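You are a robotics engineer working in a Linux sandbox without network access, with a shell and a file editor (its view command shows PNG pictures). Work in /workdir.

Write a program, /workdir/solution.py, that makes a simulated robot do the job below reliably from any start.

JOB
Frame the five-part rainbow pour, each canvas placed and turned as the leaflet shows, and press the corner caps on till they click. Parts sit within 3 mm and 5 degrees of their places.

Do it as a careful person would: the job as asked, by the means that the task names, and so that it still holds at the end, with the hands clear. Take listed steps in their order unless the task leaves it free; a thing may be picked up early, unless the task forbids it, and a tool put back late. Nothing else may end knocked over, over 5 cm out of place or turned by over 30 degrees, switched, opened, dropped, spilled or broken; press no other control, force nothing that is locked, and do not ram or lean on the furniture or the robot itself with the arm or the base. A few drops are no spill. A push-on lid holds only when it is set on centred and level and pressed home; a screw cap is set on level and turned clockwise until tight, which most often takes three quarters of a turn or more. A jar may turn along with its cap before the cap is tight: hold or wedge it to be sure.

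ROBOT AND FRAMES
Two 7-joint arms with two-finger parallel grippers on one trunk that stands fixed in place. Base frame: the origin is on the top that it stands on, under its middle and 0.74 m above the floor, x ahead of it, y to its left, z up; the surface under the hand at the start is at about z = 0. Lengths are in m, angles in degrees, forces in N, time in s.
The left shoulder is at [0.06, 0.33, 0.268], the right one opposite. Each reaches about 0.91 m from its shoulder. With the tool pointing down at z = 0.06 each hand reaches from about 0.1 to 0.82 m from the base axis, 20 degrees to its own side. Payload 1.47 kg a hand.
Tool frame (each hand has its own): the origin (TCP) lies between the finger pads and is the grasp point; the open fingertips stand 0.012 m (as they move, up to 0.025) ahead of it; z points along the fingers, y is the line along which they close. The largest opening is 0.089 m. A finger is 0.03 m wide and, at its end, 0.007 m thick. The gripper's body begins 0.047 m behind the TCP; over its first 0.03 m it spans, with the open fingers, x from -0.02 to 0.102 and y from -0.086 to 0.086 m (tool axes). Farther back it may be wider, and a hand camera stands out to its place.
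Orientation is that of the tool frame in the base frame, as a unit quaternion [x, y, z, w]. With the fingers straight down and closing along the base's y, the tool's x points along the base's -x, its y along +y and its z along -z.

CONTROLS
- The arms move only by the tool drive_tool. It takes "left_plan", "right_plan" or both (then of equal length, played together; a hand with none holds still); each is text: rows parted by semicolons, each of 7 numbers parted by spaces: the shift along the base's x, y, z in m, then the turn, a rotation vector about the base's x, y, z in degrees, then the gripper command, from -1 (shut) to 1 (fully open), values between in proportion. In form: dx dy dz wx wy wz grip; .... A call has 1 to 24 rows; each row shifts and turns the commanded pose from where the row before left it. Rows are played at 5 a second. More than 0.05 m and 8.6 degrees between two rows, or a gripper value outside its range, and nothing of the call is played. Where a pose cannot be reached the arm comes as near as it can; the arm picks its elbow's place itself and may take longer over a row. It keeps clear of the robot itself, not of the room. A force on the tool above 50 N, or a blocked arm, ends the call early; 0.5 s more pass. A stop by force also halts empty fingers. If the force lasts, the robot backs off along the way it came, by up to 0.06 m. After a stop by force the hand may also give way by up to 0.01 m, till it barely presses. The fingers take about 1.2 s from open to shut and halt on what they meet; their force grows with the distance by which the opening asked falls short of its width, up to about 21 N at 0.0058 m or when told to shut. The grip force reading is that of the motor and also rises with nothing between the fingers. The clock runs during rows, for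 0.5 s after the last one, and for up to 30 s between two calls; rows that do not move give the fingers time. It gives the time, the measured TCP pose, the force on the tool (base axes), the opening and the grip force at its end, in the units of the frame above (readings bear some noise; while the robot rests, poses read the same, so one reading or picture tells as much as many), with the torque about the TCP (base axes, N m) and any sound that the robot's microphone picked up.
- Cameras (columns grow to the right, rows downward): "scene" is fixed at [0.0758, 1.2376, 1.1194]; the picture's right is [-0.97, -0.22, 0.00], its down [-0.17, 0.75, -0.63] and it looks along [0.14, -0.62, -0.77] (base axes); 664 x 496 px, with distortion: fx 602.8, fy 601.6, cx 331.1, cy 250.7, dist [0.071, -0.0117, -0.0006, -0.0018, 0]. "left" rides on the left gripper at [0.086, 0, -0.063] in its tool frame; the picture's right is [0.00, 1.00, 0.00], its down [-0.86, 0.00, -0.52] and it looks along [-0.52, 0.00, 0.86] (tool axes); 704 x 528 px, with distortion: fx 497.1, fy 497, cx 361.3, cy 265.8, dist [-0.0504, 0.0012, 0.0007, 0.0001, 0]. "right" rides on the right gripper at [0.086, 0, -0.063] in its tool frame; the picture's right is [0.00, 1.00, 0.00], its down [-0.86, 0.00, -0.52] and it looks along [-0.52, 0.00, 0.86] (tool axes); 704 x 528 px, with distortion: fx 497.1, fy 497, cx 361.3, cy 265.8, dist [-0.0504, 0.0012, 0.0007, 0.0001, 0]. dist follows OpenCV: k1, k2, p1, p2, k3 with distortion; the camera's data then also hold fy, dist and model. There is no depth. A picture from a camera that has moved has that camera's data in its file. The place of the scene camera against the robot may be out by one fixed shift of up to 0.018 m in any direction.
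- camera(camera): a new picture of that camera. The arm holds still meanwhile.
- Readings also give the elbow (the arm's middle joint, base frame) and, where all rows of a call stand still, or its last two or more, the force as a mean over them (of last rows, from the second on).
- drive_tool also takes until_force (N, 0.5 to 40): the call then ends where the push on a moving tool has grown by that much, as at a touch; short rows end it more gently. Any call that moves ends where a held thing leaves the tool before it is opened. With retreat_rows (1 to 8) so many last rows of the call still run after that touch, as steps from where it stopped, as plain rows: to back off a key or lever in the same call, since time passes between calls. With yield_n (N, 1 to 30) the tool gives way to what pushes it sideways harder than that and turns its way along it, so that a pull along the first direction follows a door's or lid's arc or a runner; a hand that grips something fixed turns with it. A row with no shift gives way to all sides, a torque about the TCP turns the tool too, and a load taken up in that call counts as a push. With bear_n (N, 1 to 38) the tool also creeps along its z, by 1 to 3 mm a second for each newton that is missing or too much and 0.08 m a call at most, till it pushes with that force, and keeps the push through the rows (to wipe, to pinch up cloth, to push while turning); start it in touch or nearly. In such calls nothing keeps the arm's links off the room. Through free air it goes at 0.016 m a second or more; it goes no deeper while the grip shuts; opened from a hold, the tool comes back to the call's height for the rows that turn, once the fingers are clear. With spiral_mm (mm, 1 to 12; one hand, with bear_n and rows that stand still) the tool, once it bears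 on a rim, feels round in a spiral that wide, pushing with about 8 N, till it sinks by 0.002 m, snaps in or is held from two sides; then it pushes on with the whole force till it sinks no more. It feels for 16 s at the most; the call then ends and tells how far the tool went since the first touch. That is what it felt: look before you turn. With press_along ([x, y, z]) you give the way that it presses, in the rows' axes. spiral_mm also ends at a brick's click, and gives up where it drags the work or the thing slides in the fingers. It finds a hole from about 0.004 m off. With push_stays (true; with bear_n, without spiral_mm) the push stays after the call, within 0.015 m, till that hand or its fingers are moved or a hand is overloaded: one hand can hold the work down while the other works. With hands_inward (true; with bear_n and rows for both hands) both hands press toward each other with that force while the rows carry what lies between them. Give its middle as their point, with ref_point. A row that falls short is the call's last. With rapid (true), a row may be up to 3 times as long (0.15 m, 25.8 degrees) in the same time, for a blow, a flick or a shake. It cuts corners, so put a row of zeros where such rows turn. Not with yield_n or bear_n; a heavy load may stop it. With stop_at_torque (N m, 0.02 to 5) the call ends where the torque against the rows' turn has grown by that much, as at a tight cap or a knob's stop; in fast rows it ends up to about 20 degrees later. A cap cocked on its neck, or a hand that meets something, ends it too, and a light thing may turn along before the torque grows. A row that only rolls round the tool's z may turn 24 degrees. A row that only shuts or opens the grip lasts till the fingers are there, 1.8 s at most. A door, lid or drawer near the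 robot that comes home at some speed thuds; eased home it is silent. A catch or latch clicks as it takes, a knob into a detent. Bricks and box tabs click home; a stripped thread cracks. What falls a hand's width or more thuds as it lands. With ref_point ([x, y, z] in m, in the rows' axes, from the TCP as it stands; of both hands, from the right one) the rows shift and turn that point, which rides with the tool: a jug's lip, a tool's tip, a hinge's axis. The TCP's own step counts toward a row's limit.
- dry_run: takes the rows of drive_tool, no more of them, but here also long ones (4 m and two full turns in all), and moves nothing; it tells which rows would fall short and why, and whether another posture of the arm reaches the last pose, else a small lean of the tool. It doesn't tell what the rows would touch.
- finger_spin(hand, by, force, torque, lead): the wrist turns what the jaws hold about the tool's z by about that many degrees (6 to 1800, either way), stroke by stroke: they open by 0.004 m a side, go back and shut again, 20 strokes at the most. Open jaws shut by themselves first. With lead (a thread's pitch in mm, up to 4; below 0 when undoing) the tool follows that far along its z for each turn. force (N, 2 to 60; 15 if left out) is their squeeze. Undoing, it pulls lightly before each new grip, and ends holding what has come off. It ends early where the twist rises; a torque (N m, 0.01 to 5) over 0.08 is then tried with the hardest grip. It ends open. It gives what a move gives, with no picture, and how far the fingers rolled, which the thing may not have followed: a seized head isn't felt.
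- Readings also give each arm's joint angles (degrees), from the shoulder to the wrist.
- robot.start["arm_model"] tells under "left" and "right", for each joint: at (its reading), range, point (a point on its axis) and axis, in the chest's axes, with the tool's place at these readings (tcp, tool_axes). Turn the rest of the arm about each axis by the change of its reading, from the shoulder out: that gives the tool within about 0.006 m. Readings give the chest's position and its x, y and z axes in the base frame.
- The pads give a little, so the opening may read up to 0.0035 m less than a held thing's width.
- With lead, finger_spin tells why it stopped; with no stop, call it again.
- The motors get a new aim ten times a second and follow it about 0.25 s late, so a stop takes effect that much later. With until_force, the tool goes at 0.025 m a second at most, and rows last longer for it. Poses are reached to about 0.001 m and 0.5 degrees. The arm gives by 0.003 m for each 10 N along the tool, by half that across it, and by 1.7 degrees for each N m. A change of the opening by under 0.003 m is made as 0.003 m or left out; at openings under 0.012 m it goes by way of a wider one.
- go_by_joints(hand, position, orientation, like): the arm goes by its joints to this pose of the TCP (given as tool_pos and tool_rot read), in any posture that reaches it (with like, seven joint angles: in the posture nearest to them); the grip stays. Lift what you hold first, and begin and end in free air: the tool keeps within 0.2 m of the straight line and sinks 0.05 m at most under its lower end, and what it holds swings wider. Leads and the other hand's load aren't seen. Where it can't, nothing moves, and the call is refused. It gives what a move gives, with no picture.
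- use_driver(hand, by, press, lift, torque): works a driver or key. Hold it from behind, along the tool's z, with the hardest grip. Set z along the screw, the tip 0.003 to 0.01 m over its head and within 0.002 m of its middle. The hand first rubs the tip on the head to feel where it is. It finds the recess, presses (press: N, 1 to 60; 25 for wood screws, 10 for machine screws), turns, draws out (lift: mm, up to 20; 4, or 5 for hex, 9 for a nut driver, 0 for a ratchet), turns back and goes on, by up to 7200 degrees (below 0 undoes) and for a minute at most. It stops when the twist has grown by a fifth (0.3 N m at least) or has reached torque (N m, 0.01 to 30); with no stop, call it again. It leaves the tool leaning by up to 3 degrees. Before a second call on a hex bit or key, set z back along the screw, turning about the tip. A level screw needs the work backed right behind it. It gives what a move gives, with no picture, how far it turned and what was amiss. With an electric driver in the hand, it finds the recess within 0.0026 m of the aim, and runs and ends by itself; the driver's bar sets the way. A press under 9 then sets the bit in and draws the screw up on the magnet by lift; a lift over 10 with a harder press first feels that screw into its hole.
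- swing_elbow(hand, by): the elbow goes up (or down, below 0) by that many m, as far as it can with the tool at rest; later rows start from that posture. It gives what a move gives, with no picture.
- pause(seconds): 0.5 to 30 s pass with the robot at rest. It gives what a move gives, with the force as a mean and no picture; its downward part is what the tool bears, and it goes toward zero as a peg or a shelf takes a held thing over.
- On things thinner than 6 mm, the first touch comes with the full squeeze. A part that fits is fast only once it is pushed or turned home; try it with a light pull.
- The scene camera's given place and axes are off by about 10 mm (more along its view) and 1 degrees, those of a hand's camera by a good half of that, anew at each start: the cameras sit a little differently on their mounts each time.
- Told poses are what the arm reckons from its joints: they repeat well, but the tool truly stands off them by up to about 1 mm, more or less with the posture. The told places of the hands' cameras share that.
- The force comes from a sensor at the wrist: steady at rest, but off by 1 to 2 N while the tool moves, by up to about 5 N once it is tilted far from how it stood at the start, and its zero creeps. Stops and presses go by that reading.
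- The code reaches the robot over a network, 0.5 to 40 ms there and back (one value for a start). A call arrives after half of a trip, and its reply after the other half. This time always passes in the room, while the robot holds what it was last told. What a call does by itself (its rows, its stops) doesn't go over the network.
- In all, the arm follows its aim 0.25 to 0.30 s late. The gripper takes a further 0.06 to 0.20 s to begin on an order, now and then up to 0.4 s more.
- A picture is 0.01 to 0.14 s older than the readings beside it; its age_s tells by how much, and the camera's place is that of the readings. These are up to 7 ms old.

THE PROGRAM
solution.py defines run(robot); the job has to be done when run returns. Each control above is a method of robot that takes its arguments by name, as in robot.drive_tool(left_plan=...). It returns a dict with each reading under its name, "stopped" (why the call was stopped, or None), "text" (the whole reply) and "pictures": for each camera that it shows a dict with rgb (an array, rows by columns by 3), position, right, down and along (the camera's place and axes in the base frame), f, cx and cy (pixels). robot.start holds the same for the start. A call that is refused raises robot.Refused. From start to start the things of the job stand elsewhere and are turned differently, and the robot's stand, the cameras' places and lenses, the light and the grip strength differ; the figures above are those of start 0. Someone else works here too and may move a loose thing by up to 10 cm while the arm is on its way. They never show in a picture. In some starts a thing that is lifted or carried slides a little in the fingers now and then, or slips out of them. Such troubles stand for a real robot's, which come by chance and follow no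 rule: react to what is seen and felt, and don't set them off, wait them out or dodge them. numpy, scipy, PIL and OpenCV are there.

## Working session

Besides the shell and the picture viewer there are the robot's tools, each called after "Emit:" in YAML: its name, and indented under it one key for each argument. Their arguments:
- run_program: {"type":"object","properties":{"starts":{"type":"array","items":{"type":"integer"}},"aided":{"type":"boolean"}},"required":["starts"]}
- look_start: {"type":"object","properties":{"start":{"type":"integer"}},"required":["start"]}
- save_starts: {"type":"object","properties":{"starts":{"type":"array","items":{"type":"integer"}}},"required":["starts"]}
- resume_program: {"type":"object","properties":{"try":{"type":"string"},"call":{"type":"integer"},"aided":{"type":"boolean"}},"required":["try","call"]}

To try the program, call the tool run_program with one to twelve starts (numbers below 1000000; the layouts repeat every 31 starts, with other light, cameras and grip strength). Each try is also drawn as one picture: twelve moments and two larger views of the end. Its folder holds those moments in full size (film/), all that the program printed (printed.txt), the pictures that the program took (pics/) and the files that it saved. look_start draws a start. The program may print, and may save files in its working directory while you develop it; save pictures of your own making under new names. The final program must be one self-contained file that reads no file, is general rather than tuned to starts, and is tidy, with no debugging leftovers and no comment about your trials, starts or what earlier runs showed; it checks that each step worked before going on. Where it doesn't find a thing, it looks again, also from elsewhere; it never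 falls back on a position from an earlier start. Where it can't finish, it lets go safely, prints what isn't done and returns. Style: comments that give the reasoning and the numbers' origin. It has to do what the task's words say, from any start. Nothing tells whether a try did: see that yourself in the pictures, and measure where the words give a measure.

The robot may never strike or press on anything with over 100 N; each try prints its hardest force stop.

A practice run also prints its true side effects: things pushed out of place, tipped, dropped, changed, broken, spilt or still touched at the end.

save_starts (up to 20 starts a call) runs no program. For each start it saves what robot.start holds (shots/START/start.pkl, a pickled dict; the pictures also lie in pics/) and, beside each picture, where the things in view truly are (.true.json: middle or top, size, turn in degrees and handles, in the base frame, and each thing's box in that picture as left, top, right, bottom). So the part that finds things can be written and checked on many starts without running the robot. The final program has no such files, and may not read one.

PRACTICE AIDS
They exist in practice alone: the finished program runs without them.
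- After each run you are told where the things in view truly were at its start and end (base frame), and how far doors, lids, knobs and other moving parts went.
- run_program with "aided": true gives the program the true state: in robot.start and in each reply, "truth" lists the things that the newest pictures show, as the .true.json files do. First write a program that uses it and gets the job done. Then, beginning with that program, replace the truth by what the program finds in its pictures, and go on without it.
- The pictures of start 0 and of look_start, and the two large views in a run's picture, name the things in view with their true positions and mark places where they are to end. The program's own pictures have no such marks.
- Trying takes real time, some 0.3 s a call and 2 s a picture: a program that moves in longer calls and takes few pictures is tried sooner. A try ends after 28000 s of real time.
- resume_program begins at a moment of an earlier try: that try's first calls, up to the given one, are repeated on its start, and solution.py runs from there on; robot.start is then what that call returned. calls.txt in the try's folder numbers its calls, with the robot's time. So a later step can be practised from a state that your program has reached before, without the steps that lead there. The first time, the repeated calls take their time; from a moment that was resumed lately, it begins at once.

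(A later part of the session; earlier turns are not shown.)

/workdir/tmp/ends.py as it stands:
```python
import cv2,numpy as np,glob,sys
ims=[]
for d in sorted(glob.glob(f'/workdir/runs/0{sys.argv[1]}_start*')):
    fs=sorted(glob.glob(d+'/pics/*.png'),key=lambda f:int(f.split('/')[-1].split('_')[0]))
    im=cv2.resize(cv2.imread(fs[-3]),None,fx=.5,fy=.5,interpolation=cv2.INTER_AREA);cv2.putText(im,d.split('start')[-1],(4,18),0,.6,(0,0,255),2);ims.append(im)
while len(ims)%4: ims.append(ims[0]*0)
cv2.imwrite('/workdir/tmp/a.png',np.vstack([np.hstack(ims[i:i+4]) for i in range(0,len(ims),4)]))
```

Emit:
run_program:
  starts: [139,140,141,142,143,144,145,146,147,148,149,150]

```text
start 139: the program ran to its end; ended at 708 s after 498 calls; force stops 0; side effects: none; picture: runs/074_start139/film.png
truly, at the start (base frame, m): frame backboard middle [0.216, 0.21, 0.02], turned -94.0 degrees; red mini canvas middle [0.358, -0.213, 0.008], turned 121.0 degrees; yellow mini canvas middle [0.207, 0.517, 0.008], turned 124.0 degrees; green mini canvas middle [0.377, -0.116, 0.008], turned -100.0 degrees; blue mini canvas middle [0.212, 0.646, 0.008], turned 37.0 degrees; purple mini canvas middle [0.374, 0.666, 0.008], turned -47.0 degrees; long frame rail middle [0.405, 0.175, 0.01], turned -81.0 degrees; short frame rail middle [0.432, 0.465, 0.01], turned 14.0 degrees; long frame rail middle [0.505, 0.216, 0.01], turned -89.0 degrees; short frame rail middle [0.188, -0.054, 0.01], turned 6.0 degrees; corner cap middle [0.473, -0.213, 0.008], turned -154.0 degrees; corner cap middle [0.376, -0.056, 0.008], turned 98.0 degrees; corner cap middle [0.452, -0.049, 0.008], turned -70.0 degrees; corner cap middle [0.103, -0.15, 0.008], turned 76.0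 degrees; frame leaflet middle [0.669, 0.319, 0.133], turned -96.0 degrees
truly, at the end (base frame, m): frame backboard middle [0.269, 0.202, 0.02], turned -94.0 degrees; red mini canvas middle [0.278, 0.337, 0.019], turned -94.0 degrees; yellow mini canvas middle [0.273, 0.269, 0.019], turned -94.0 degrees; green mini canvas middle [0.27, 0.202, 0.019], turned -94.0 degrees; blue mini canvas middle [0.264, 0.134, 0.019], turned -94.0 degrees; purple mini canvas middle [0.259, 0.066, 0.019], turned -94.0 degrees; long frame rail middle [0.344, 0.196, 0.021], turned 86.0 degrees; short frame rail middle [0.255, 0.016, 0.021], turned -4.0 degrees; long frame rail middle [0.194, 0.207, 0.021], turned -94.0 degrees; short frame rail middle [0.282, 0.387, 0.021], turned -4.0 degrees; corner cap middle [0.33, 0.011, 0.039], turned 67.0 degrees; corner cap middle [0.357, 0.382, 0.039], turned -50.0 degrees; corner cap middle [0.181, 0.022, 0.039], turned -45.0 degrees; corner cap middle [0.208, 0.393, 0.039], turned 98.0 degrees
The frame is finished.

start 140: the program ran to its end; ended at 592 s after 439 calls; force stops 0; side effects: none; picture: runs/074_start140/film.png
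truly, at the start (base frame, m): frame backboard middle [0.244, 0.205, 0.02], turned -98.0 degrees; red mini canvas middle [0.485, -0.205, 0.008], turned 67.0 degrees; yellow mini canvas middle [0.11, 0.503, 0.008], turned -138.0 degrees; green mini canvas middle [0.393, -0.074, 0.008], turned -2.0 degrees; blue mini canvas middle [0.246, 0.588, 0.008], turned -70.0 degrees; purple mini canvas middle [0.425, 0.535, 0.008], turned 64.0 degrees; long frame rail middle [0.385, 0.25, 0.01], turned -90.0 degrees; short frame rail middle [0.112, 0.714, 0.01], turned -159.0 degrees; long frame rail middle [0.463, 0.185, 0.01], turned -87.0 degrees; short frame rail middle [0.235, -0.088, 0.01], turned 29.0 degrees; corner cap middle [0.509, 0.13, 0.008], turned 107.0 degrees; corner cap middle [0.515, -0.093, 0.008], turned 34.0 degrees; corner cap middle [0.236, -0.271, 0.008], turned -55.0 degrees; frame leaflet middle [0.645, 0.384, 0.133], turned -86.0 degrees
truly, at the end (base frame, m): frame backboard middle [0.244, 0.205, 0.02], turned -98.0 degrees; red mini canvas middle [0.263, 0.339, 0.019], turned -98.0 degrees; yellow mini canvas middle [0.253, 0.272, 0.019], turned -98.0 degrees; green mini canvas middle [0.245, 0.204, 0.019], turned -98.0 degrees; blue mini canvas middle [0.235, 0.137, 0.019], turned -98.0 degrees; purple mini canvas middle [0.224, 0.071, 0.019], turned -98.0 degrees; long frame rail middle [0.319, 0.194, 0.021], turned -98.0 degrees; short frame rail middle [0.271, 0.389, 0.021], turned 172.0 degrees; long frame rail middle [0.169, 0.216, 0.021], turned -98.0 degrees; short frame rail middle [0.217, 0.021, 0.021], turned -9.0 degrees; corner cap middle [0.291, 0.01, 0.039], turned -31.0 degrees; corner cap middle [0.345, 0.378, 0.039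], turned 143.0 degrees; corner cap middle [0.143, 0.031, 0.039], turned -72.0 degrees; corner cap middle [0.196, 0.4, 0.039], turned -91.0 degrees
Setback: left arm: stopped (left hand): the held thing left the tool; the commanded pose is now the measured one
The frame is finished.

start 141: the program ran to its end; ended at 704 s after 506 calls; force stops 0; side effects: none; picture: runs/074_start141/film.png
truly, at the start (base frame, m): frame backboard middle [0.377, -0.213, 0.02], turned -44.0 degrees; red mini canvas middle [0.621, -0.459, 0.008], turned 172.0 degrees; yellow mini canvas middle [0.011, -0.163, 0.008], turned -24.0 degrees; green mini canvas middle [0.429, -0.651, 0.008], turned 15.0 degrees; blue mini canvas middle [0.19, -0.029, 0.008], turned 123.0 degrees; purple mini canvas middle [0.156, 0.147, 0.008], turned 54.0 degrees; long frame rail middle [0.493, -0.104, 0.01], turned -46.0 degrees; short frame rail middle [0.28, 0.189, 0.01], turned -74.0 degrees; long frame rail middle [0.512, -0.048, 0.01], turned -46.0 degrees; short frame rail middle [0.32, -0.456, 0.01], turned -18.0 degrees; corner cap middle [0.71, -0.358, 0.008], turned -13.0 degrees; corner cap middle [0.611, -0.281, 0.008], turned -62.0 degrees; corner cap middle [0.771, -0.315, 0.008], turned -52.0 degrees; corner cap middle [0.754, -0.258, 0.008], turned 20.0 degrees; frame leaflet middle [0.623, 0.029, 0.133], turned -46.0 degrees
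truly, at the end (base frame, m): frame backboard middle [0.378, -0.213, 0.02], turned -44.0 degrees; red mini canvas middle [0.28, -0.118, 0.019], turned -45.0 degrees; yellow mini canvas middle [0.33, -0.165, 0.019], turned -44.0 degrees; green mini canvas middle [0.378, -0.213, 0.019], turned -44.0 degrees; blue mini canvas middle [0.427, -0.26, 0.019], turned -44.0 degrees; purple mini canvas middle [0.475, -0.308, 0.019], turned -44.0 degrees; long frame rail middle [0.431, -0.16, 0.021], turned 136.0 degrees; short frame rail middle [0.245, -0.083, 0.021], turned -134.0 degrees; long frame rail middle [0.325, -0.267, 0.021], turned 136.0 degrees; short frame rail middle [0.511, -0.344, 0.021], turned 46.0 degrees; corner cap middle [0.563, -0.289, 0.039], turned 104.0 degrees; corner cap middle [0.458, -0.397, 0.039], turned -146.0 degrees; corner cap middle [0.192, -0.137, 0.039], turned -135.0 degrees; corner cap middle [0.297, -0.029, 0.039], turned -59.0 degrees
Setback: the fingers met something on their way down to the yellow canvas
Setback: right arm: stopped (right hand): the held thing left the tool; the commanded pose is now the measured one
Setback: right arm: stopped (right hand): the held thing left the tool; the commanded pose is now the measured one
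A viewpoint is left out: right arm: stopped (right hand): the held thing left the tool; the commanded pose is now the measured one
The frame is finished.

start 142: the program ran to its end; ended at 870 s after 654 calls; force stops 0; side effects: none; picture: runs/074_start142/film.png
truly, at the start (base frame, m): frame backboard middle [0.248, 0.194, 0.02], turned -95.0 degrees; red mini canvas middle [0.379, -0.171, 0.008], turned 64.0 degrees; yellow mini canvas middle [0.169, 0.516, 0.008], turned 91.0 degrees; green mini canvas middle [0.505, -0.151, 0.008], turned 48.0 degrees; blue mini canvas middle [0.41, 0.684, 0.008], turned 44.0 degrees; purple mini canvas middle [0.288, 0.642, 0.008], turned 178.0 degrees; long frame rail middle [0.387, 0.203, 0.01], turned -90.0 degrees; short frame rail middle [0.331, 0.46, 0.01], turned -8.0 degrees; long frame rail middle [0.487, 0.193, 0.01], turned -90.0 degrees; short frame rail middle [0.206, -0.078, 0.01], turned -6.0 degrees; corner cap middle [0.13, -0.14, 0.008], turned 83.0 degrees; corner cap middle [0.196, -0.25, 0.008], turned -152.0 degrees; corner cap middle [0.453, 0.068, 0.008], turned -87.0 degrees; frame leaflet middle [0.64, 0.265, 0.133], turned -99.0 degrees; masking tape middle [0.72, -0.36, 0.013], turned -70.0 degrees
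truly, at the end (base frame, m): frame backboard middle [0.266, 0.203, 0.02], turned -96.0 degrees; red mini canvas middle [0.279, 0.338, 0.019], turned -95.0 degrees; yellow mini canvas middle [0.272, 0.271, 0.019], turned -96.0 degrees; green mini canvas middle [0.266, 0.203, 0.019], turned -96.0 degrees; blue mini canvas middle [0.26, 0.135, 0.019], turned -95.0 degrees; purple mini canvas middle [0.253, 0.067, 0.019], turned -96.0 degrees; long frame rail middle [0.341, 0.196, 0.021], turned 84.0 degrees; short frame rail middle [0.248, 0.018, 0.021], turned -6.0 degrees; long frame rail middle [0.191, 0.21, 0.021], turned -96.0 degrees; short frame rail middle [0.283, 0.388, 0.021], turned -5.0 degrees; corner cap middle [0.323, 0.011, 0.039], turned -177.0 degrees; corner cap middle [0.209, 0.395, 0.039], turned -147.0 degrees; corner cap middle [0.174, 0.025, 0.039], turned -154.0 degrees; corner cap middle [0.359, 0.381, 0.039], turned -137.0 degrees
Setback: the fingers did not close on the blue canvas
Setback: left arm: stopped (left hand): the held thing left the tool; the commanded pose is now the measured one
Setback: the long rail does not find its way onto the pins
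Setback: left arm: stopped (left hand): the held thing left the tool; the commanded pose is now the measured one
The frame is finished.

start 143: the program ran to its end; ended at 645 s after 453 calls; force stops 0; side effects: none; picture: runs/074_start143/film.png
truly, at the start (base frame, m): frame backboard middle [0.308, 0.111, 0.02], turned -90.0 degrees; red mini canvas middle [0.477, -0.223, 0.008], turned 176.0 degrees; yellow mini canvas middle [0.094, 0.495, 0.008], turned -24.0 degrees; green mini canvas middle [0.317, -0.222, 0.008], turned 9.0 degrees; blue mini canvas middle [0.211, 0.553, 0.008], turned -120.0 degrees; purple mini canvas middle [0.354, 0.399, 0.008], turned -28.0 degrees; long frame rail middle [0.424, 0.049, 0.01], turned -91.0 degrees; short frame rail middle [0.131, 0.031, 0.01], turned 100.0 degrees; long frame rail middle [0.527, 0.175, 0.01], turned -96.0 degrees; short frame rail middle [0.111, -0.167, 0.01], turned 51.0 degrees; corner cap middle [0.293, -0.402, 0.008], turned 97.0 degrees; corner cap middle [0.508, -0.104, 0.008], turned -154.0 degrees; corner cap middle [0.553, -0.202, 0.008], turned -58.0 degrees; corner cap middle [0.553, -0.081, 0.008], turned 93.0 degrees; frame leaflet middle [0.698, 0.031, 0.133], turned -87.0 degrees
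truly, at the end (base frame, m): frame backboard middle [0.308, 0.11, 0.02], turned -89.0 degrees; red mini canvas middle [0.306, 0.246, 0.019], turned -89.0 degrees; yellow mini canvas middle [0.307, 0.178, 0.019], turned -89.0 degrees; green mini canvas middle [0.309, 0.11, 0.019], turned -90.0 degrees; blue mini canvas middle [0.309, 0.043, 0.019], turned -90.0 degrees; purple mini canvas middle [0.31, -0.026, 0.019], turned -90.0 degrees; long frame rail middle [0.232, 0.11, 0.021], turned -89.0 degrees; short frame rail middle [0.306, 0.296, 0.021], turned 1.0 degrees; long frame rail middle [0.383, 0.111, 0.021], turned -89.0 degrees; short frame rail middle [0.31, -0.076, 0.021], turned 0.0 degrees; corner cap middle [0.231, 0.296, 0.039], turned 59.0 degrees; corner cap middle [0.384, -0.075, 0.039], turned -110.0 degrees; corner cap middle [0.234, -0.076, 0.039], turned -47.0 degrees; corner cap middle [0.381, 0.297, 0.039], turned 163.0 degrees
Setback: the fingers did not close on the purple canvas
The frame is finished.

start 144: the program ran to its end; ended at 791 s after 562 calls; force stops 0; side effects: none; picture: runs/074_start144/film.png
truly, at the start (base frame, m): frame backboard middle [0.216, 0.277, 0.02], turned -91.0 degrees; red mini canvas middle [0.189, -0.05, 0.008], turned 104.0 degrees; yellow mini canvas middle [0.151, 0.74, 0.008], turned -123.0 degrees; green mini canvas middle [0.038, -0.122, 0.008], turned 115.0 degrees; blue mini canvas middle [0.242, 0.613, 0.008], turned -57.0 degrees; purple mini canvas middle [0.394, 0.521, 0.008], turned -19.0 degrees; long frame rail middle [0.359, 0.247, 0.01], turned -86.0 degrees; short frame rail middle [0.204, 0.52, 0.01], turned 7.0 degrees; long frame rail middle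 [0.418, 0.245, 0.01], turned -93.0 degrees; short frame rail middle [0.15, -0.244, 0.01], turned -4.0 degrees; corner cap middle [0.311, -0.001, 0.008], turned 154.0 degrees; corner cap middle [0.406, -0.004, 0.008], turned 150.0 degrees; corner cap middle [0.336, -0.117, 0.008], turned -44.0 degrees; corner cap middle [0.289, -0.048, 0.008], turned 40.0 degrees; frame leaflet middle [0.604, 0.196, 0.133], turned -78.0 degrees; masking tape middle [0.67, -0.31, 0.013], turned -70.0 degrees
truly, at the end (base frame, m): frame backboard middle [0.267, 0.236, 0.02], turned -90.0 degrees; red mini canvas middle [0.268, 0.372, 0.019], turned -90.0 degrees; yellow mini canvas middle [0.267, 0.304, 0.019], turned -90.0 degrees; green mini canvas middle [0.267, 0.236, 0.019], turned -90.0 degrees; blue mini canvas middle [0.267, 0.168, 0.019], turned -90.0 degrees; purple mini canvas middle [0.267, 0.1, 0.019], turned -90.0 degrees; long frame rail middle [0.343, 0.236, 0.021], turned 90.0 degrees; short frame rail middle [0.267, 0.049, 0.021], turned 180.0 degrees; long frame rail middle [0.192, 0.236, 0.021], turned -90.0 degrees; short frame rail middle [0.268, 0.422, 0.021], turned 0.0 degrees; corner cap middle [0.343, 0.422, 0.039], turned 167.0 degrees; corner cap middle [0.342, 0.05, 0.039], turned 15.0 degrees; corner cap middle [0.193, 0.422, 0.039], turned 44.0 degrees; corner cap middle [0.192, 0.05, 0.039], turned 63.0 degrees
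Setback: left arm: stopped (left hand): the held thing left the tool; the commanded pose is now the measured one
Setback: right arm: it fell short of its aim
Setback: the fingers did not close on the green canvas
The frame is finished.

start 145: the program ran to its end; ended at 568 s after 415 calls; force stops 0; side effects: none; picture: runs/074_start145/film.png
truly, at the start (base frame, m): frame backboard middle [0.321, 0.164, 0.02], turned -90.0 degrees; red mini canvas middle [0.569, -0.147, 0.008], turned -132.0 degrees; green mini canvas middle [0.44, -0.178, 0.008], turned 47.0 degrees; blue mini canvas middle [0.514, 0.575, 0.008], turned 4.0 degrees; purple mini canvas middle [0.395, 0.486, 0.008], turned 75.0 degrees; long frame rail middle [0.452, 0.165, 0.01], turned -91.0 degrees; short frame rail middle [0.237, 0.481, 0.01], turned -165.0 degrees; long frame rail middle [0.503, 0.172, 0.01], turned -87.0 degrees; short frame rail middle [0.557, 0.129, 0.01], turned 90.0 degrees; corner cap middle [0.263, -0.239, 0.008], turned -43.0 degrees; corner cap middle [0.498, -0.067, 0.008], turned 134.0 degrees; corner cap middle [0.304, -0.1, 0.008], turned -129.0 degrees; corner cap middle [0.165, 0.007, 0.008], turned -54.0 degrees; frame leaflet middle [0.698, 0.18, 0.133], turned -85.0 degrees
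truly, at the end (base frame, m): frame backboard middle [0.321, 0.164, 0.02], turned -90.0 degrees; red mini canvas middle [0.322, 0.3, 0.019], turned -90.0 degrees; yellow mini canvas middle [0.322, 0.232, 0.019], turned -90.0 degrees; green mini canvas middle [0.322, 0.164, 0.019], turned -90.0 degrees; blue mini canvas middle [0.322, 0.096, 0.019], turned -90.0 degrees; purple mini canvas middle [0.322, 0.028, 0.019], turned -90.0 degrees; long frame rail middle [0.246, 0.164, 0.021], turned 90.0 degrees; short frame rail middle [0.322, 0.35, 0.021], turned 0.0 degrees; long frame rail middle [0.397, 0.164, 0.021], turned -90.0 degrees; short frame rail middle [0.321, -0.022, 0.021], turned -180.0 degrees; corner cap middle [0.246, 0.35, 0.039], turned -8.0 degrees; corner cap middle [0.246, -0.022, 0.039], turned -96.0 degrees; corner cap middle [0.396, 0.35, 0.039], turned 90.0 degrees; corner cap middle [0.396, -0.022, 0.039], turned 51.0 degrees
The frame is finished.

start 146: the program ran to its end; ended at 664 s after 477 calls; force stops 0; side effects: none; picture: runs/074_start146/film.png
truly, at the start (base frame, m): frame backboard middle [0.317, 0.232, 0.02], turned -91.0 degrees; red mini canvas middle [0.596, -0.151, 0.008], turned -21.0 degrees; yellow mini canvas middle [0.289, 0.529, 0.008], turned -162.0 degrees; green mini canvas middle [0.077, -0.163, 0.008], turned 81.0 degrees; blue mini canvas middle [0.411, 0.646, 0.008], turned 7.0 degrees; purple mini canvas middle [0.391, 0.51, 0.008], turned -2.0 degrees; long frame rail middle [0.442, 0.229, 0.01], turned 93.0 degrees; short frame rail middle [0.151, 0.596, 0.01], turned 25.0 degrees; long frame rail middle [0.495, 0.169, 0.01], turned -90.0 degrees; short frame rail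 middle [0.138, 0.137, 0.01], turned -112.0 degrees; corner cap middle [0.495, -0.124, 0.008], turned 103.0 degrees; corner cap middle [0.09, -0.044, 0.008], turned -4.0 degrees; corner cap middle [0.421, -0.173, 0.008], turned 50.0 degrees; frame leaflet middle [0.624, 0.275, 0.133], turned -88.0 degrees
truly, at the end (base frame, m): frame backboard middle [0.317, 0.233, 0.02], turned -91.0 degrees; red mini canvas middle [0.32, 0.368, 0.019], turned -91.0 degrees; yellow mini canvas middle [0.318, 0.3, 0.019], turned -91.0 degrees; green mini canvas middle [0.316, 0.233, 0.019], turned -91.0 degrees; blue mini canvas middle [0.316, 0.164, 0.019], turned -91.0 degrees; purple mini canvas middle [0.314, 0.097, 0.019], turned -91.0 degrees; long frame rail middle [0.392, 0.232, 0.021], turned -91.0 degrees; short frame rail middle [0.313, 0.047, 0.021], turned -2.0 degrees; long frame rail middle [0.241, 0.234, 0.021], turned -91.0 degrees; short frame rail middle [0.321, 0.419, 0.021], turned -1.0 degrees; corner cap middle [0.396, 0.417, 0.039], turned 40.0 degrees; corner cap middle [0.388, 0.045, 0.039], turned 22.0 degrees; corner cap middle [0.246, 0.42, 0.039], turned 54.0 degrees; corner cap middle [0.238, 0.048, 0.039], turned -174.0 degrees
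Setback: the fingers did not close on the short rail
The frame is finished.

start 147: the program ran to its end; ended at 581 s after 444 calls; force stops 0; side effects: none; picture: runs/074_start147/film.png
truly, at the start (base frame, m): frame backboard middle [0.28, 0.169, 0.02], turned -94.0 degrees; yellow mini canvas middle [0.512, 0.635, 0.008], turned -14.0 degrees; green mini canvas middle [0.48, -0.079, 0.008], turned -98.0 degrees; blue mini canvas middle [0.356, 0.593, 0.008], turned 141.0 degrees; purple mini canvas middle [0.506, 0.482, 0.008], turned -151.0 degrees; long frame rail middle [0.428, 0.194, 0.01], turned -90.0 degrees; short frame rail middle [0.552, 0.268, 0.01], turned 84.0 degrees; long frame rail middle [0.473, 0.185, 0.01], turned -92.0 degrees; short frame rail middle [0.27, -0.1, 0.01], turned -21.0 degrees; corner cap middle [0.462, -0.324, 0.008], turned -148.0 degrees; corner cap middle [0.125, -0.174, 0.008], turned -163.0 degrees; corner cap middle [0.401, -0.137, 0.008], turned 62.0 degrees; frame leaflet middle [0.702, 0.237, 0.133], turned -93.0 degrees; masking tape middle [0.72, -0.36, 0.013], turned -70.0 degrees
truly, at the end (base frame, m): frame backboard middle [0.281, 0.169, 0.02], turned -94.0 degrees; red mini canvas middle [0.29, 0.305, 0.019], turned -94.0 degrees; yellow mini canvas middle [0.285, 0.237, 0.019], turned -94.0 degrees; green mini canvas middle [0.281, 0.169, 0.019], turned -94.0 degrees; blue mini canvas middle [0.276, 0.101, 0.019], turned -94.0 degrees; purple mini canvas middle [0.272, 0.034, 0.019], turned -94.0 degrees; long frame rail middle [0.205, 0.174, 0.021], turned -94.0 degrees; short frame rail middle [0.268, -0.017, 0.021], turned -4.0 degrees; long frame rail middle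 [0.356, 0.165, 0.021], turned 86.0 degrees; short frame rail middle [0.293, 0.355, 0.021], turned -3.0 degrees; corner cap middle [0.194, -0.011, 0.039], turned 27.0 degrees; corner cap middle [0.343, -0.021, 0.039], turned -123.0 degrees; corner cap middle [0.218, 0.36, 0.039], turned -165.0 degrees; corner cap middle [0.368, 0.35, 0.039], turned 70.0 degrees
The frame is finished.

start 148: the program ran to its end; ended at 739 s after 515 calls; force stops 0; side effects: none; picture: runs/074_start148/film.png
truly, at the start (base frame, m): frame backboard middle [0.18, 0.17, 0.02], turned -4.0 degrees; red mini canvas middle [0.288, -0.094, 0.008], turned -89.0 degrees; yellow mini canvas middle [0.182, 0.376, 0.008], turned -48.0 degrees; green mini canvas middle [0.304, -0.277, 0.008], turned -100.0 degrees; blue mini canvas middle [0.393, 0.494, 0.008], turned -86.0 degrees; purple mini canvas middle [0.4, 0.353, 0.008], turned 120.0 degrees; long frame rail middle [0.425, 0.082, 0.01], turned -89.0 degrees; short frame rail middle [0.179, 0.553, 0.01], turned -54.0 degrees; long frame rail middle [0.518, 0.199, 0.01], turned -90.0 degrees; short frame rail middle [0.478, -0.207, 0.01], turned -15.0 degrees; corner cap middle [0.475, -0.365, 0.008], turned -140.0 degrees; corner cap middle [0.481, -0.124, 0.008], turned 68.0 degrees; corner cap middle [0.416, -0.326, 0.008], turned -6.0 degrees; corner cap middle [0.041, -0.109, 0.008], turned 26.0 degrees; frame leaflet middle [0.697, 0.117, 0.133], turned -88.0 degrees; masking tape middle [0.72, -0.46, 0.013], turned -70.0 degrees
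truly, at the end (base frame, m): frame backboard middle [0.316, 0.093, 0.02], turned -4.0 degrees; red mini canvas middle [0.18, 0.102, 0.019], turned -4.0 degrees; yellow mini canvas middle [0.248, 0.097, 0.019], turned -4.0 degrees; green mini canvas middle [0.316, 0.093, 0.019], turned -4.0 degrees; blue mini canvas middle [0.383, 0.089, 0.019], turned -4.0 degrees; purple mini canvas middle [0.451, 0.084, 0.019], turned -4.0 degrees; long frame rail middle [0.321, 0.169, 0.021], turned -4.0 degrees; short frame rail middle [0.13, 0.106, 0.021], turned 86.0 degrees; long frame rail middle [0.311, 0.018, 0.021], turned -4.0 degrees; short frame rail middle [0.501, 0.081, 0.021], turned -94.0 degrees; corner cap middle [0.135, 0.181, 0.039], turned 169.0 degrees; corner cap middle [0.506, 0.156, 0.039], turned 145.0 degrees; corner cap middle [0.496, 0.006, 0.039], turned 54.0 degrees; corner cap middle [0.125, 0.031, 0.039], turned 57.0 degrees
Setback: the fingers met something on their way down to the short rail
The frame is finished.

start 149: the program ran to its end; ended at 658 s after 463 calls; force stops 0; side effects: none; picture: runs/074_start149/film.png
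truly, at the start (base frame, m): frame backboard middle [0.255, 0.2, 0.02], turned -90.0 degrees; red mini canvas middle [0.151, -0.067, 0.008], turned -152.0 degrees; yellow mini canvas middle [0.289, 0.534, 0.008], turned -91.0 degrees; green mini canvas middle [0.279, -0.188, 0.008], turned -62.0 degrees; blue mini canvas middle [0.064, 0.571, 0.008], turned 163.0 degrees; purple mini canvas middle [0.51, 0.517, 0.008], turned 162.0 degrees; long frame rail middle [0.388, 0.231, 0.01], turned -87.0 degrees; short frame rail middle [0.123, 0.456, 0.01], turned 21.0 degrees; long frame rail middle [0.437, 0.211, 0.01], turned -91.0 degrees; short frame rail middle [0.071, 0.134, 0.01], turned 136.0 degrees; corner cap middle [0.397, -0.235, 0.008], turned 38.0 degrees; corner cap middle [0.486, -0.024, 0.008], turned -147.0 degrees; corner cap middle [0.482, 0.156, 0.008], turned 152.0 degrees; frame leaflet middle [0.646, 0.125, 0.133], turned -92.0 degrees
truly, at the end (base frame, m): frame backboard middle [0.283, 0.218, 0.02], turned -90.0 degrees; red mini canvas middle [0.281, 0.354, 0.019], turned -90.0 degrees; yellow mini canvas middle [0.282, 0.286, 0.019], turned -90.0 degrees; green mini canvas middle [0.282, 0.218, 0.019], turned -90.0 degrees; blue mini canvas middle [0.283, 0.15, 0.019], turned -90.0 degrees; purple mini canvas middle [0.284, 0.082, 0.019], turned -90.0 degrees; long frame rail middle [0.358, 0.219, 0.021], turned -90.0 degrees; short frame rail middle [0.281, 0.404, 0.021], turned 1.0 degrees; long frame rail middle [0.207, 0.218, 0.021], turned -90.0 degrees; short frame rail middle [0.283, 0.031, 0.021], turned -180.0 degrees; corner cap middle [0.206, 0.404, 0.039], turned -2.0 degrees; corner cap middle [0.359, 0.033, 0.039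], turned -145.0 degrees; corner cap middle [0.209, 0.032, 0.039], turned 117.0 degrees; corner cap middle [0.356, 0.405, 0.039], turned 173.0 degrees
The frame is finished.

start 150: the program ran to its end; ended at 701 s after 503 calls; force stops 0; side effects: none; picture: runs/074_start150/film.png
truly, at the start (base frame, m): frame backboard middle [0.27, 0.257, 0.02], turned -90.0 degrees; red mini canvas middle [0.199, -0.218, 0.008], turned -55.0 degrees; yellow mini canvas middle [0.402, 0.597, 0.008], turned 97.0 degrees; green mini canvas middle [0.473, 0.007, 0.008], turned 64.0 degrees; blue mini canvas middle [0.368, 0.758, 0.008], turned -155.0 degrees; purple mini canvas middle [0.203, 0.605, 0.008], turned 178.0 degrees; long frame rail middle [0.398, 0.279, 0.01], turned -95.0 degrees; short frame rail middle [0.162, 0.511, 0.01], turned -7.0 degrees; long frame rail middle [0.466, 0.302, 0.01], turned 90.0 degrees; corner cap middle [0.23, -0.105, 0.008], turned 128.0 degrees; corner cap middle [0.524, -0.122, 0.008], turned 142.0 degrees; corner cap middle [0.482, -0.084, 0.008], turned 7.0 degrees; frame leaflet middle [0.628, 0.382, 0.133], turned -81.0 degrees
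truly, at the end (base frame, m): frame backboard middle [0.27, 0.257, 0.02], turned -90.0 degrees; red mini canvas middle [0.271, 0.393, 0.019], turned -90.0 degrees; yellow mini canvas middle [0.269, 0.325, 0.019], turned -90.0 degrees; green mini canvas middle [0.27, 0.257, 0.019], turned -90.0 degrees; blue mini canvas middle [0.269, 0.189, 0.019], turned -90.0 degrees; purple mini canvas middle [0.269, 0.121, 0.019], turned -90.0 degrees; long frame rail middle [0.345, 0.257, 0.021], turned 90.0 degrees; short frame rail middle [0.269, 0.071, 0.021], turned 0.0 degrees; long frame rail middle [0.194, 0.257, 0.021], turned -90.0 degrees; short frame rail middle [0.271, 0.443, 0.021], turned 180.0 degrees; corner cap middle [0.195, 0.443, 0.039], turned 89.0 degrees; corner cap middle [0.345, 0.443, 0.039], turned -65.0 degrees; corner cap middle [0.344, 0.071, 0.039], turned 154.0 degrees; corner cap middle [0.194, 0.071, 0.039], turned 140.0 degrees
Setback: left arm: stopped (left hand): the held thing left the tool; the commanded pose is now the measured one
Setback: left arm: stopped in row 4 (left hand): the held thing left the tool; the commanded pose is now the measured one
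Setback: left arm: stopped in row 4 (left hand): the held thing left the tool; the commanded pose is now the measured one
The frame is finished.
```

```bash
cd /workdir; python3 tmp/ends.py 74; ls runs/074_start141/; for k in 'left the tool' 'did not close' 'met something' 'fell short' 'find its way' 'cannot get at'; do echo "$k: $(grep -l "$k" runs/07[34]_start*/printed.txt | wc -l) tries"; done; grep -L Setback runs/07[34]_start*/printed.txt | wc -l
```

```text
calls.txt
film
film.png
pics
printed.txt
solution.py
left the tool: 7 tries
did not close: 7 tries
met something: 3 tries
fell short: 2 tries
find its way: 1 tries
cannot get at: 1 tries
12
```

View /workdir/tmp/a.png

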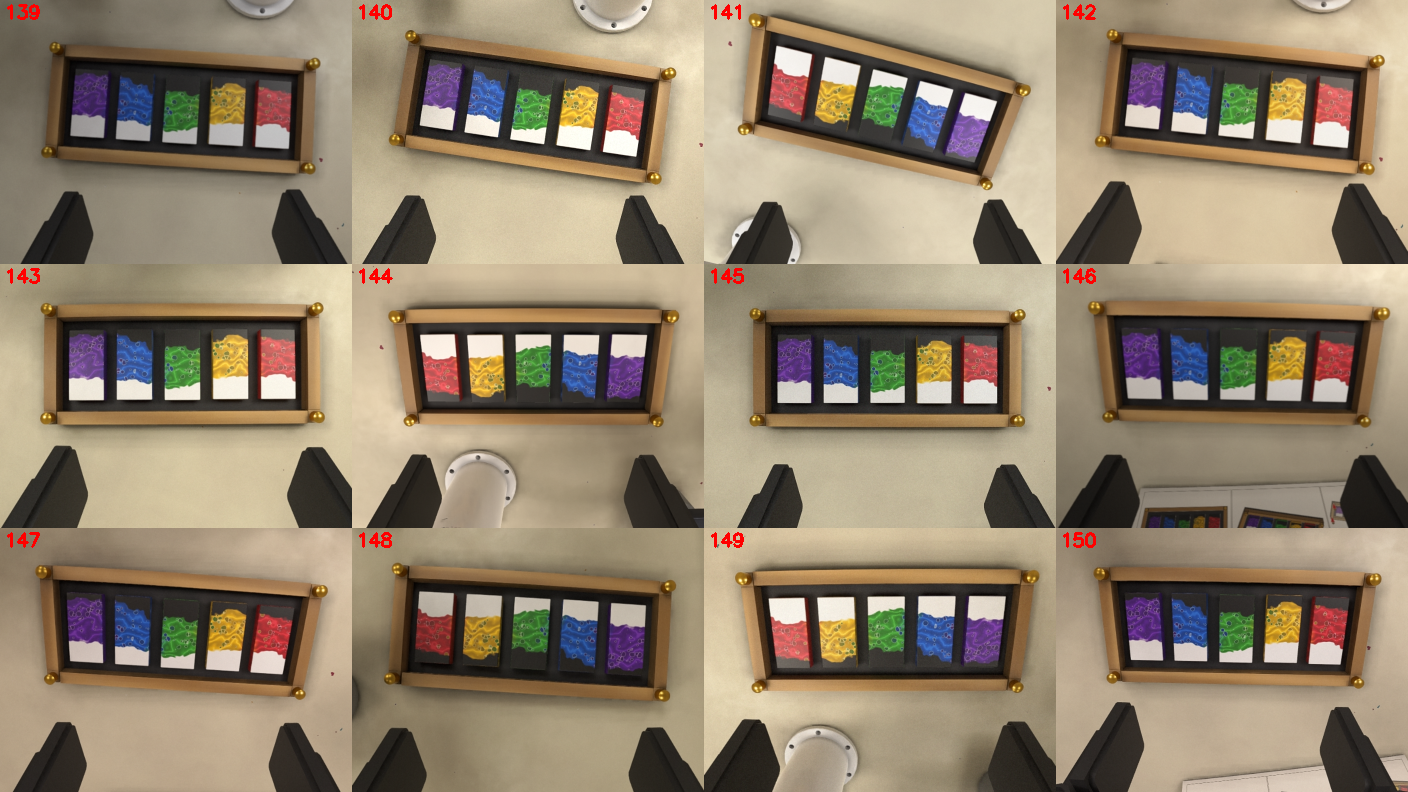

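Emit:
run_program:
  starts: [151,152,153,154,155,156,157]

```text
start 151: the program ran to its end; ended at 598 s after 432 calls; force stops 0; side effects: none; picture: runs/075_start151/film.png
truly, at the start (base frame, m): frame backboard middle [0.265, 0.238, 0.02], turned -90.0 degrees; red mini canvas middle [0.196, -0.105, 0.008], turned 97.0 degrees; green mini canvas middle [0.187, -0.254, 0.008], turned -37.0 degrees; blue mini canvas middle [0.485, 0.583, 0.008], turned -139.0 degrees; purple mini canvas middle [0.285, 0.503, 0.008], turned -97.0 degrees; long frame rail middle [0.385, 0.217, 0.01], turned -88.0 degrees; short frame rail middle [0.124, 0.502, 0.01], turned 29.0 degrees; long frame rail middle [0.438, 0.247, 0.01], turned -86.0 degrees; short frame rail middle [0.239, 0.008, 0.01], turned -5.0 degrees; corner cap middle [0.078, 0.174, 0.008], turned -170.0 degrees; corner cap middle [0.425, -0.058, 0.008], turned 66.0 degrees; corner cap middle [0.371, -0.246, 0.008], turned 123.0 degrees; corner cap middle [0.416, -0.131, 0.008], turned -105.0 degrees; frame leaflet middle [0.6, 0.244, 0.133], turned -96.0 degrees; masking tape middle [0.67, -0.31, 0.013], turned -70.0 degrees
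truly, at the end (base frame, m): frame backboard middle [0.265, 0.238, 0.02], turned -90.0 degrees; red mini canvas middle [0.263, 0.374, 0.019], turned -90.0 degrees; yellow mini canvas middle [0.264, 0.305, 0.019], turned -90.0 degrees; green mini canvas middle [0.265, 0.238, 0.019], turned -89.0 degrees; blue mini canvas middle [0.266, 0.17, 0.019], turned -89.0 degrees; purple mini canvas middle [0.267, 0.102, 0.019], turned -89.0 degrees; long frame rail middle [0.341, 0.239, 0.021], turned -90.0 degrees; short frame rail middle [0.263, 0.424, 0.021], turned 1.0 degrees; long frame rail middle [0.19, 0.237, 0.021], turned 90.0 degrees; short frame rail middle [0.267, 0.051, 0.021], turned 1.0 degrees; corner cap middle [0.189, 0.423, 0.039], turned -95.0 degrees; corner cap middle [0.339, 0.425, 0.039], turned -4.0 degrees; corner cap middle [0.342, 0.053, 0.039], turned -67.0 degrees; corner cap middle [0.192, 0.051, 0.039], turned 109.0 degrees
The frame is finished.

start 152: the program ran to its end; ended at 728 s after 508 calls; force stops 0; side effects: none; picture: runs/075_start152/film.png
truly, at the start (base frame, m): frame backboard middle [0.287, 0.21, 0.02], turned -105.0 degrees; red mini canvas middle [0.316, -0.16, 0.008], turned 161.0 degrees; yellow mini canvas middle [0.377, 0.563, 0.008], turned 177.0 degrees; green mini canvas middle [0.491, -0.168, 0.008], turned -61.0 degrees; blue mini canvas middle [0.2, 0.568, 0.008], turned 41.0 degrees; purple mini canvas middle [0.581, 0.485, 0.008], turned -19.0 degrees; long frame rail middle [0.464, 0.142, 0.01], turned -92.0 degrees; short frame rail middle [0.252, 0.448, 0.01], turned -2.0 degrees; long frame rail middle [0.516, 0.117, 0.01], turned -92.0 degrees; short frame rail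 middle [0.276, -0.049, 0.01], turned 11.0 degrees; corner cap middle [0.247, -0.19, 0.008], turned -90.0 degrees; corner cap middle [0.135, -0.075, 0.008], turned -59.0 degrees; corner cap middle [0.399, -0.088, 0.008], turned -41.0 degrees; corner cap middle [0.087, -0.142, 0.008], turned -131.0 degrees; frame leaflet middle [0.699, 0.197, 0.133], turned -88.0 degrees; masking tape middle [0.72, -0.36, 0.013], turned -70.0 degrees
truly, at the end (base frame, m): frame backboard middle [0.287, 0.21, 0.02], turned -105.0 degrees; red mini canvas middle [0.322, 0.342, 0.019], turned -105.0 degrees; yellow mini canvas middle [0.305, 0.276, 0.019], turned -105.0 degrees; green mini canvas middle [0.288, 0.211, 0.019], turned -105.0 degrees; blue mini canvas middle [0.271, 0.144, 0.019], turned -105.0 degrees; purple mini canvas middle [0.254, 0.079, 0.019], turned -105.0 degrees; long frame rail middle [0.36, 0.191, 0.021], turned 75.0 degrees; short frame rail middle [0.335, 0.391, 0.021], turned -15.0 degrees; long frame rail middle [0.214, 0.23, 0.021], turned -105.0 degrees; short frame rail middle [0.241, 0.03, 0.021], turned -15.0 degrees; corner cap middle [0.313, 0.011, 0.039], turned -145.0 degrees; corner cap middle [0.262, 0.409, 0.039], turned 10.0 degrees; corner cap middle [0.407, 0.371, 0.039], turned -125.0 degrees; corner cap middle [0.168, 0.049, 0.039], turned -133.0 degrees
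Setback: left arm: stopped in row 3 (left hand): the held thing left the tool; the commanded pose is now the measured one
Setback: left arm: it fell short of its aim
Setback: left arm: it fell short of its aim
Setback: left arm: stopped (left hand): the held thing left the tool; the commanded pose is now the measured one
The frame is finished.

start 153: the program ran to its end; ended at 667 s after 474 calls; force stops 0; side effects: none; picture: runs/075_start153/film.png
truly, at the start (base frame, m): frame backboard middle [0.25, 0.01, 0.02], turned 116.0 degrees; red mini canvas middle [0.591, -0.394, 0.008], turned -50.0 degrees; yellow mini canvas middle [0.21, 0.318, 0.008], turned 13.0 degrees; green mini canvas middle [0.431, -0.431, 0.008], turned -113.0 degrees; blue mini canvas middle [0.304, 0.447, 0.008], turned 121.0 degrees; purple mini canvas middle [0.512, 0.386, 0.008], turned -157.0 degrees; long frame rail middle [0.552, 0.007, 0.01], turned 91.0 degrees; short frame rail middle [0.405, 0.269, 0.01], turned 6.0 degrees; long frame rail middle [0.484, 0.012, 0.01], turned -97.0 degrees; short frame rail middle [0.276, -0.33, 0.01], turned 11.0 degrees; corner cap middle [0.209, -0.398, 0.008], turned 73.0 degrees; corner cap middle [0.3, -0.261, 0.008], turned -16.0 degrees; corner cap middle [0.479, -0.247, 0.008], turned -162.0 degrees; frame leaflet middle [0.701, -0.07, 0.133], turned -86.0 degrees; masking tape middle [0.72, -0.56, 0.013], turned -70.0 degrees
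truly, at the end (base frame, m): frame backboard middle [0.25, 0.01, 0.02], turned 116.0 degrees; red mini canvas middle [0.19, 0.131, 0.019], turned -64.0 degrees; yellow mini canvas middle [0.22, 0.071, 0.019], turned -63.0 degrees; green mini canvas middle [0.25, 0.01, 0.019], turned -64.0 degrees; long frame rail middle [0.182, -0.024, 0.021], turned 116.0 degrees; long frame rail middle [0.317, 0.044, 0.021], turned -64.0 degrees; short frame rail middle [0.167, 0.176, 0.021], turned -153.0 degrees; corner cap middle [0.1, 0.143, 0.039], turned 125.0 degrees; corner cap middle [0.234, 0.21, 0.039], turned 115.0 degrees; corner cap middle [0.4, -0.124, 0.039], turned 147.0 degrees
The frame is finished.

start 154: the program ran to its end; ended at 676 s after 485 calls; force stops 0; side effects: none; picture: runs/075_start154/film.png
truly, at the start (base frame, m): frame backboard middle [0.258, 0.291, 0.02], turned -93.0 degrees; red mini canvas middle [0.28, -0.037, 0.008], turned -109.0 degrees; green mini canvas middle [0.125, 0.002, 0.008], turned 149.0 degrees; blue mini canvas middle [0.294, 0.726, 0.008], turned -73.0 degrees; purple mini canvas middle [0.445, 0.595, 0.008], turned -97.0 degrees; long frame rail middle [0.385, 0.253, 0.01], turned -92.0 degrees; short frame rail middle [0.17, 0.524, 0.01], turned -1.0 degrees; long frame rail middle [0.446, 0.35, 0.01], turned 94.0 degrees; short frame rail middle [0.267, -0.301, 0.01], turned -171.0 degrees; corner cap middle [0.321, -0.145, 0.008], turned -127.0 degrees; corner cap middle [0.224, 0.051, 0.008], turned 22.0 degrees; corner cap middle [0.51, -0.137, 0.008], turned 15.0 degrees; corner cap middle [0.194, -0.143, 0.008], turned 168.0 degrees; frame leaflet middle [0.625, 0.342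, 0.133], turned -92.0 degrees
truly, at the end (base frame, m): frame backboard middle [0.259, 0.291, 0.02], turned -93.0 degrees; red mini canvas middle [0.265, 0.427, 0.019], turned -93.0 degrees; yellow mini canvas middle [0.262, 0.359, 0.019], turned -93.0 degrees; green mini canvas middle [0.258, 0.291, 0.019], turned -93.0 degrees; blue mini canvas middle [0.256, 0.223, 0.019], turned -93.0 degrees; purple mini canvas middle [0.252, 0.155, 0.019], turned -93.0 degrees; long frame rail middle [0.183, 0.294, 0.021], turned -93.0 degrees; short frame rail middle [0.25, 0.105, 0.021], turned -3.0 degrees; long frame rail middle [0.334, 0.287, 0.021], turned 87.0 degrees; short frame rail middle [0.268, 0.476, 0.021], turned 177.0 degrees; corner cap middle [0.174, 0.109, 0.039], turned 59.0 degrees; corner cap middle [0.343, 0.473, 0.039], turned 93.0 degrees; corner cap middle [0.324, 0.101, 0.039], turned -75.0 degrees; corner cap middle [0.193, 0.48, 0.039], turned -91.0 degrees
Setback: left arm: stopped (left hand): the held thing left the tool; the commanded pose is now the measured one
The frame is finished.

start 155: the program ran to its end; ended at 678 s after 503 calls; force stops 0; side effects: none; picture: runs/075_start155/film.png
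truly, at the start (base frame, m): frame backboard middle [0.314, 0.348, 0.02], turned -92.0 degrees; red mini canvas middle [0.384, -0.228, 0.008], turned -111.0 degrees; yellow mini canvas middle [0.277, 0.618, 0.008], turned -114.0 degrees; green mini canvas middle [0.53, -0.106, 0.008], turned 5.0 degrees; blue mini canvas middle [0.189, 0.76, 0.008], turned -28.0 degrees; purple mini canvas middle [0.477, 0.656, 0.008], turned 180.0 degrees; long frame rail middle [0.466, 0.331, 0.01], turned -91.0 degrees; short frame rail middle [0.137, 0.478, 0.01], turned 103.0 degrees; long frame rail middle [0.504, 0.395, 0.01], turned -90.0 degrees; short frame rail middle [0.207, 0.024, 0.01], turned -10.0 degrees; corner cap middle [0.316, -0.135, 0.008], turned -27.0 degrees; corner cap middle [0.372, 0.093, 0.008], turned -117.0 degrees; corner cap middle [0.262, 0.076, 0.008], turned -180.0 degrees; corner cap middle [0.452, 0.022, 0.008], turned -63.0 degrees; frame leaflet middle [0.675, 0.353, 0.133], turned -95.0 degrees
truly, at the end (base frame, m): frame backboard middle [0.314, 0.349, 0.02], turned -92.0 degrees; red mini canvas middle [0.32, 0.485, 0.019], turned -92.0 degrees; yellow mini canvas middle [0.317, 0.417, 0.019], turned -92.0 degrees; green mini canvas middle [0.314, 0.349, 0.019], turned -92.0 degrees; blue mini canvas middle [0.312, 0.281, 0.019], turned -92.0 degrees; purple mini canvas middle [0.31, 0.213, 0.019], turned -92.0 degrees; long frame rail middle [0.39, 0.347, 0.021], turned 88.0 degrees; short frame rail middle [0.308, 0.163, 0.021], turned 178.0 degrees; long frame rail middle [0.239, 0.352, 0.021], turned -92.0 degrees; short frame rail middle [0.321, 0.535, 0.021], turned 178.0 degrees; corner cap middle [0.233, 0.166, 0.039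], turned -9.0 degrees; corner cap middle [0.383, 0.161, 0.039], turned -65.0 degrees; corner cap middle [0.246, 0.538, 0.039], turned 177.0 degrees; corner cap middle [0.396, 0.532, 0.039], turned 139.0 degrees
Setback: left arm: stopped in row 4 (left hand): the held thing left the tool; the commanded pose is now the measured one
Setback: left arm: stopped (left hand): the held thing left the tool; the commanded pose is now the measured one
The frame is finished.

start 156: the program ran to its end; ended at 663 s after 488 calls; force stops 0; side effects: none; picture: runs/075_start156/film.png
truly, at the start (base frame, m): frame backboard middle [0.272, 0.272, 0.02], turned -93.0 degrees; red mini canvas middle [0.276, -0.004, 0.008], turned 144.0 degrees; yellow mini canvas middle [0.186, 0.608, 0.008], turned 106.0 degrees; green mini canvas middle [0.393, -0.112, 0.008], turned -85.0 degrees; blue mini canvas middle [0.192, 0.73, 0.008], turned -167.0 degrees; purple mini canvas middle [0.405, 0.63, 0.008], turned -2.0 degrees; long frame rail middle [0.434, 0.355, 0.01], turned -88.0 degrees; short frame rail middle [0.289, 0.506, 0.01], turned 7.0 degrees; long frame rail middle [0.482, 0.187, 0.01], turned -91.0 degrees; short frame rail middle [0.101, -0.006, 0.01], turned -72.0 degrees; corner cap middle [0.264, -0.155, 0.008], turned -74.0 degrees; corner cap middle [0.428, -0.039, 0.008], turned -7.0 degrees; corner cap middle [0.613, -0.04, 0.008], turned -35.0 degrees; corner cap middle [0.568, -0.065, 0.008], turned 10.0 degrees; frame leaflet middle [0.697, 0.316, 0.133], turned -86.0 degrees
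truly, at the end (base frame, m): frame backboard middle [0.293, 0.271, 0.02], turned -93.0 degrees; red mini canvas middle [0.3, 0.407, 0.019], turned -93.0 degrees; yellow mini canvas middle [0.296, 0.339, 0.019], turned -93.0 degrees; green mini canvas middle [0.294, 0.271, 0.019], turned -93.0 degrees; blue mini canvas middle [0.289, 0.203, 0.019], turned -93.0 degrees; purple mini canvas middle [0.285, 0.136, 0.019], turned -93.0 degrees; long frame rail middle [0.369, 0.267, 0.021], turned 87.0 degrees; short frame rail middle [0.282, 0.086, 0.021], turned 177.0 degrees; long frame rail middle [0.218, 0.275, 0.021], turned 87.0 degrees; short frame rail middle [0.304, 0.457, 0.021], turned -3.0 degrees; corner cap middle [0.357, 0.081, 0.039], turned 76.0 degrees; corner cap middle [0.379, 0.452, 0.039], turned -52.0 degrees; corner cap middle [0.229, 0.461, 0.039], turned 95.0 degrees; corner cap middle [0.208, 0.09, 0.039], turned 25.0 degrees
Setback: the fingers met something on their way down to the red canvas
The frame is finished.

start 157: the program ran to its end; ended at 649 s after 459 calls; force stops 0; side effects: none; picture: runs/075_start157/film.png
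truly, at the start (base frame, m): frame backboard middle [0.316, 0.088, 0.02], turned -93.0 degrees; red mini canvas middle [0.459, -0.406, 0.008], turned -90.0 degrees; yellow mini canvas middle [0.353, 0.397, 0.008], turned -36.0 degrees; green mini canvas middle [0.288, -0.259, 0.008], turned 41.0 degrees; blue mini canvas middle [0.425, 0.53, 0.008], turned -94.0 degrees; purple mini canvas middle [0.503, 0.387, 0.008], turned -58.0 degrees; long frame rail middle [0.435, 0.1, 0.01], turned -90.0 degrees; short frame rail middle [0.262, 0.561, 0.01], turned -159.0 degrees; long frame rail middle [0.526, 0.067, 0.01], turned -90.0 degrees; short frame rail middle [0.144, 0.035, 0.01], turned 49.0 degrees; corner cap middle [0.368, -0.184, 0.008], turned 107.0 degrees; corner cap middle [0.616, -0.218, 0.008], turned 159.0 degrees; corner cap middle [0.035, -0.116, 0.008], turned -90.0 degrees; corner cap middle [0.516, -0.208, 0.008], turned 79.0 degrees; frame leaflet middle [0.697, 0.119, 0.133], turned -89.0 degrees
truly, at the end (base frame, m): frame backboard middle [0.316, 0.088, 0.02], turned -93.0 degrees; red mini canvas middle [0.322, 0.224, 0.019], turned -93.0 degrees; yellow mini canvas middle [0.32, 0.156, 0.019], turned -92.0 degrees; green mini canvas middle [0.316, 0.088, 0.019], turned -92.0 degrees; blue mini canvas middle [0.313, 0.02, 0.019], turned -92.0 degrees; purple mini canvas middle [0.31, -0.047, 0.019], turned -93.0 degrees; long frame rail middle [0.391, 0.085, 0.021], turned 87.0 degrees; short frame rail middle [0.307, -0.098, 0.021], turned 178.0 degrees; long frame rail middle [0.24, 0.092, 0.021], turned -93.0 degrees; short frame rail middle [0.324, 0.274, 0.021], turned -3.0 degrees; corner cap middle [0.233, -0.095, 0.039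], turned -53.0 degrees; corner cap middle [0.399, 0.27, 0.039], turned -161.0 degrees; corner cap middle [0.249, 0.277, 0.039], turned -96.0 degrees; corner cap middle [0.382, -0.101, 0.039], turned -48.0 degrees
The frame is finished.
```

```bash
cd /workdir; python3 tmp/ends.py 75; python3 - <<'E'
import cv2
a=cv2.imread('/workdir/tmp/a.png');f=cv2.imread('/workdir/runs/075_start153/film.png')[600:,:640]
a[264:,1056:]=cv2.resize(f[:,50:590],(352,264),interpolation=cv2.INTER_AREA);cv2.imwrite('/workdir/tmp/a.png',a)
E
for k in 'left the tool' 'did not close' 'met something' 'fell short' 'find its way' 'cannot get at'; do echo "$k: $(grep -l "$k" runs/07[345]_start*/printed.txt | wc -l) tries"; done; grep -l 'The frame is finished' runs/07[345]_start*/printed.txt | wc -l; cmp solution.py runs/075_start157/solution.py && cmp solution.py runs/073_start127/solution.py && echo same; grep -nE 'open\(|trace|pickle|truth|\.json' solution.py | head -5; grep -n '^import\|^from' solution.py | tr '\n' ' '
```

```text
left the tool: 10 tries
did not close: 7 tries
met something: 4 tries
fell short: 3 tries
find its way: 1 tries
cannot get at: 1 tries
31
same
12:import collections 13:import functools 14:import itertools 15:import operator 17:import cv2 18:import numpy as np 19:from scipy.spatial.transform import Rotation 
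```

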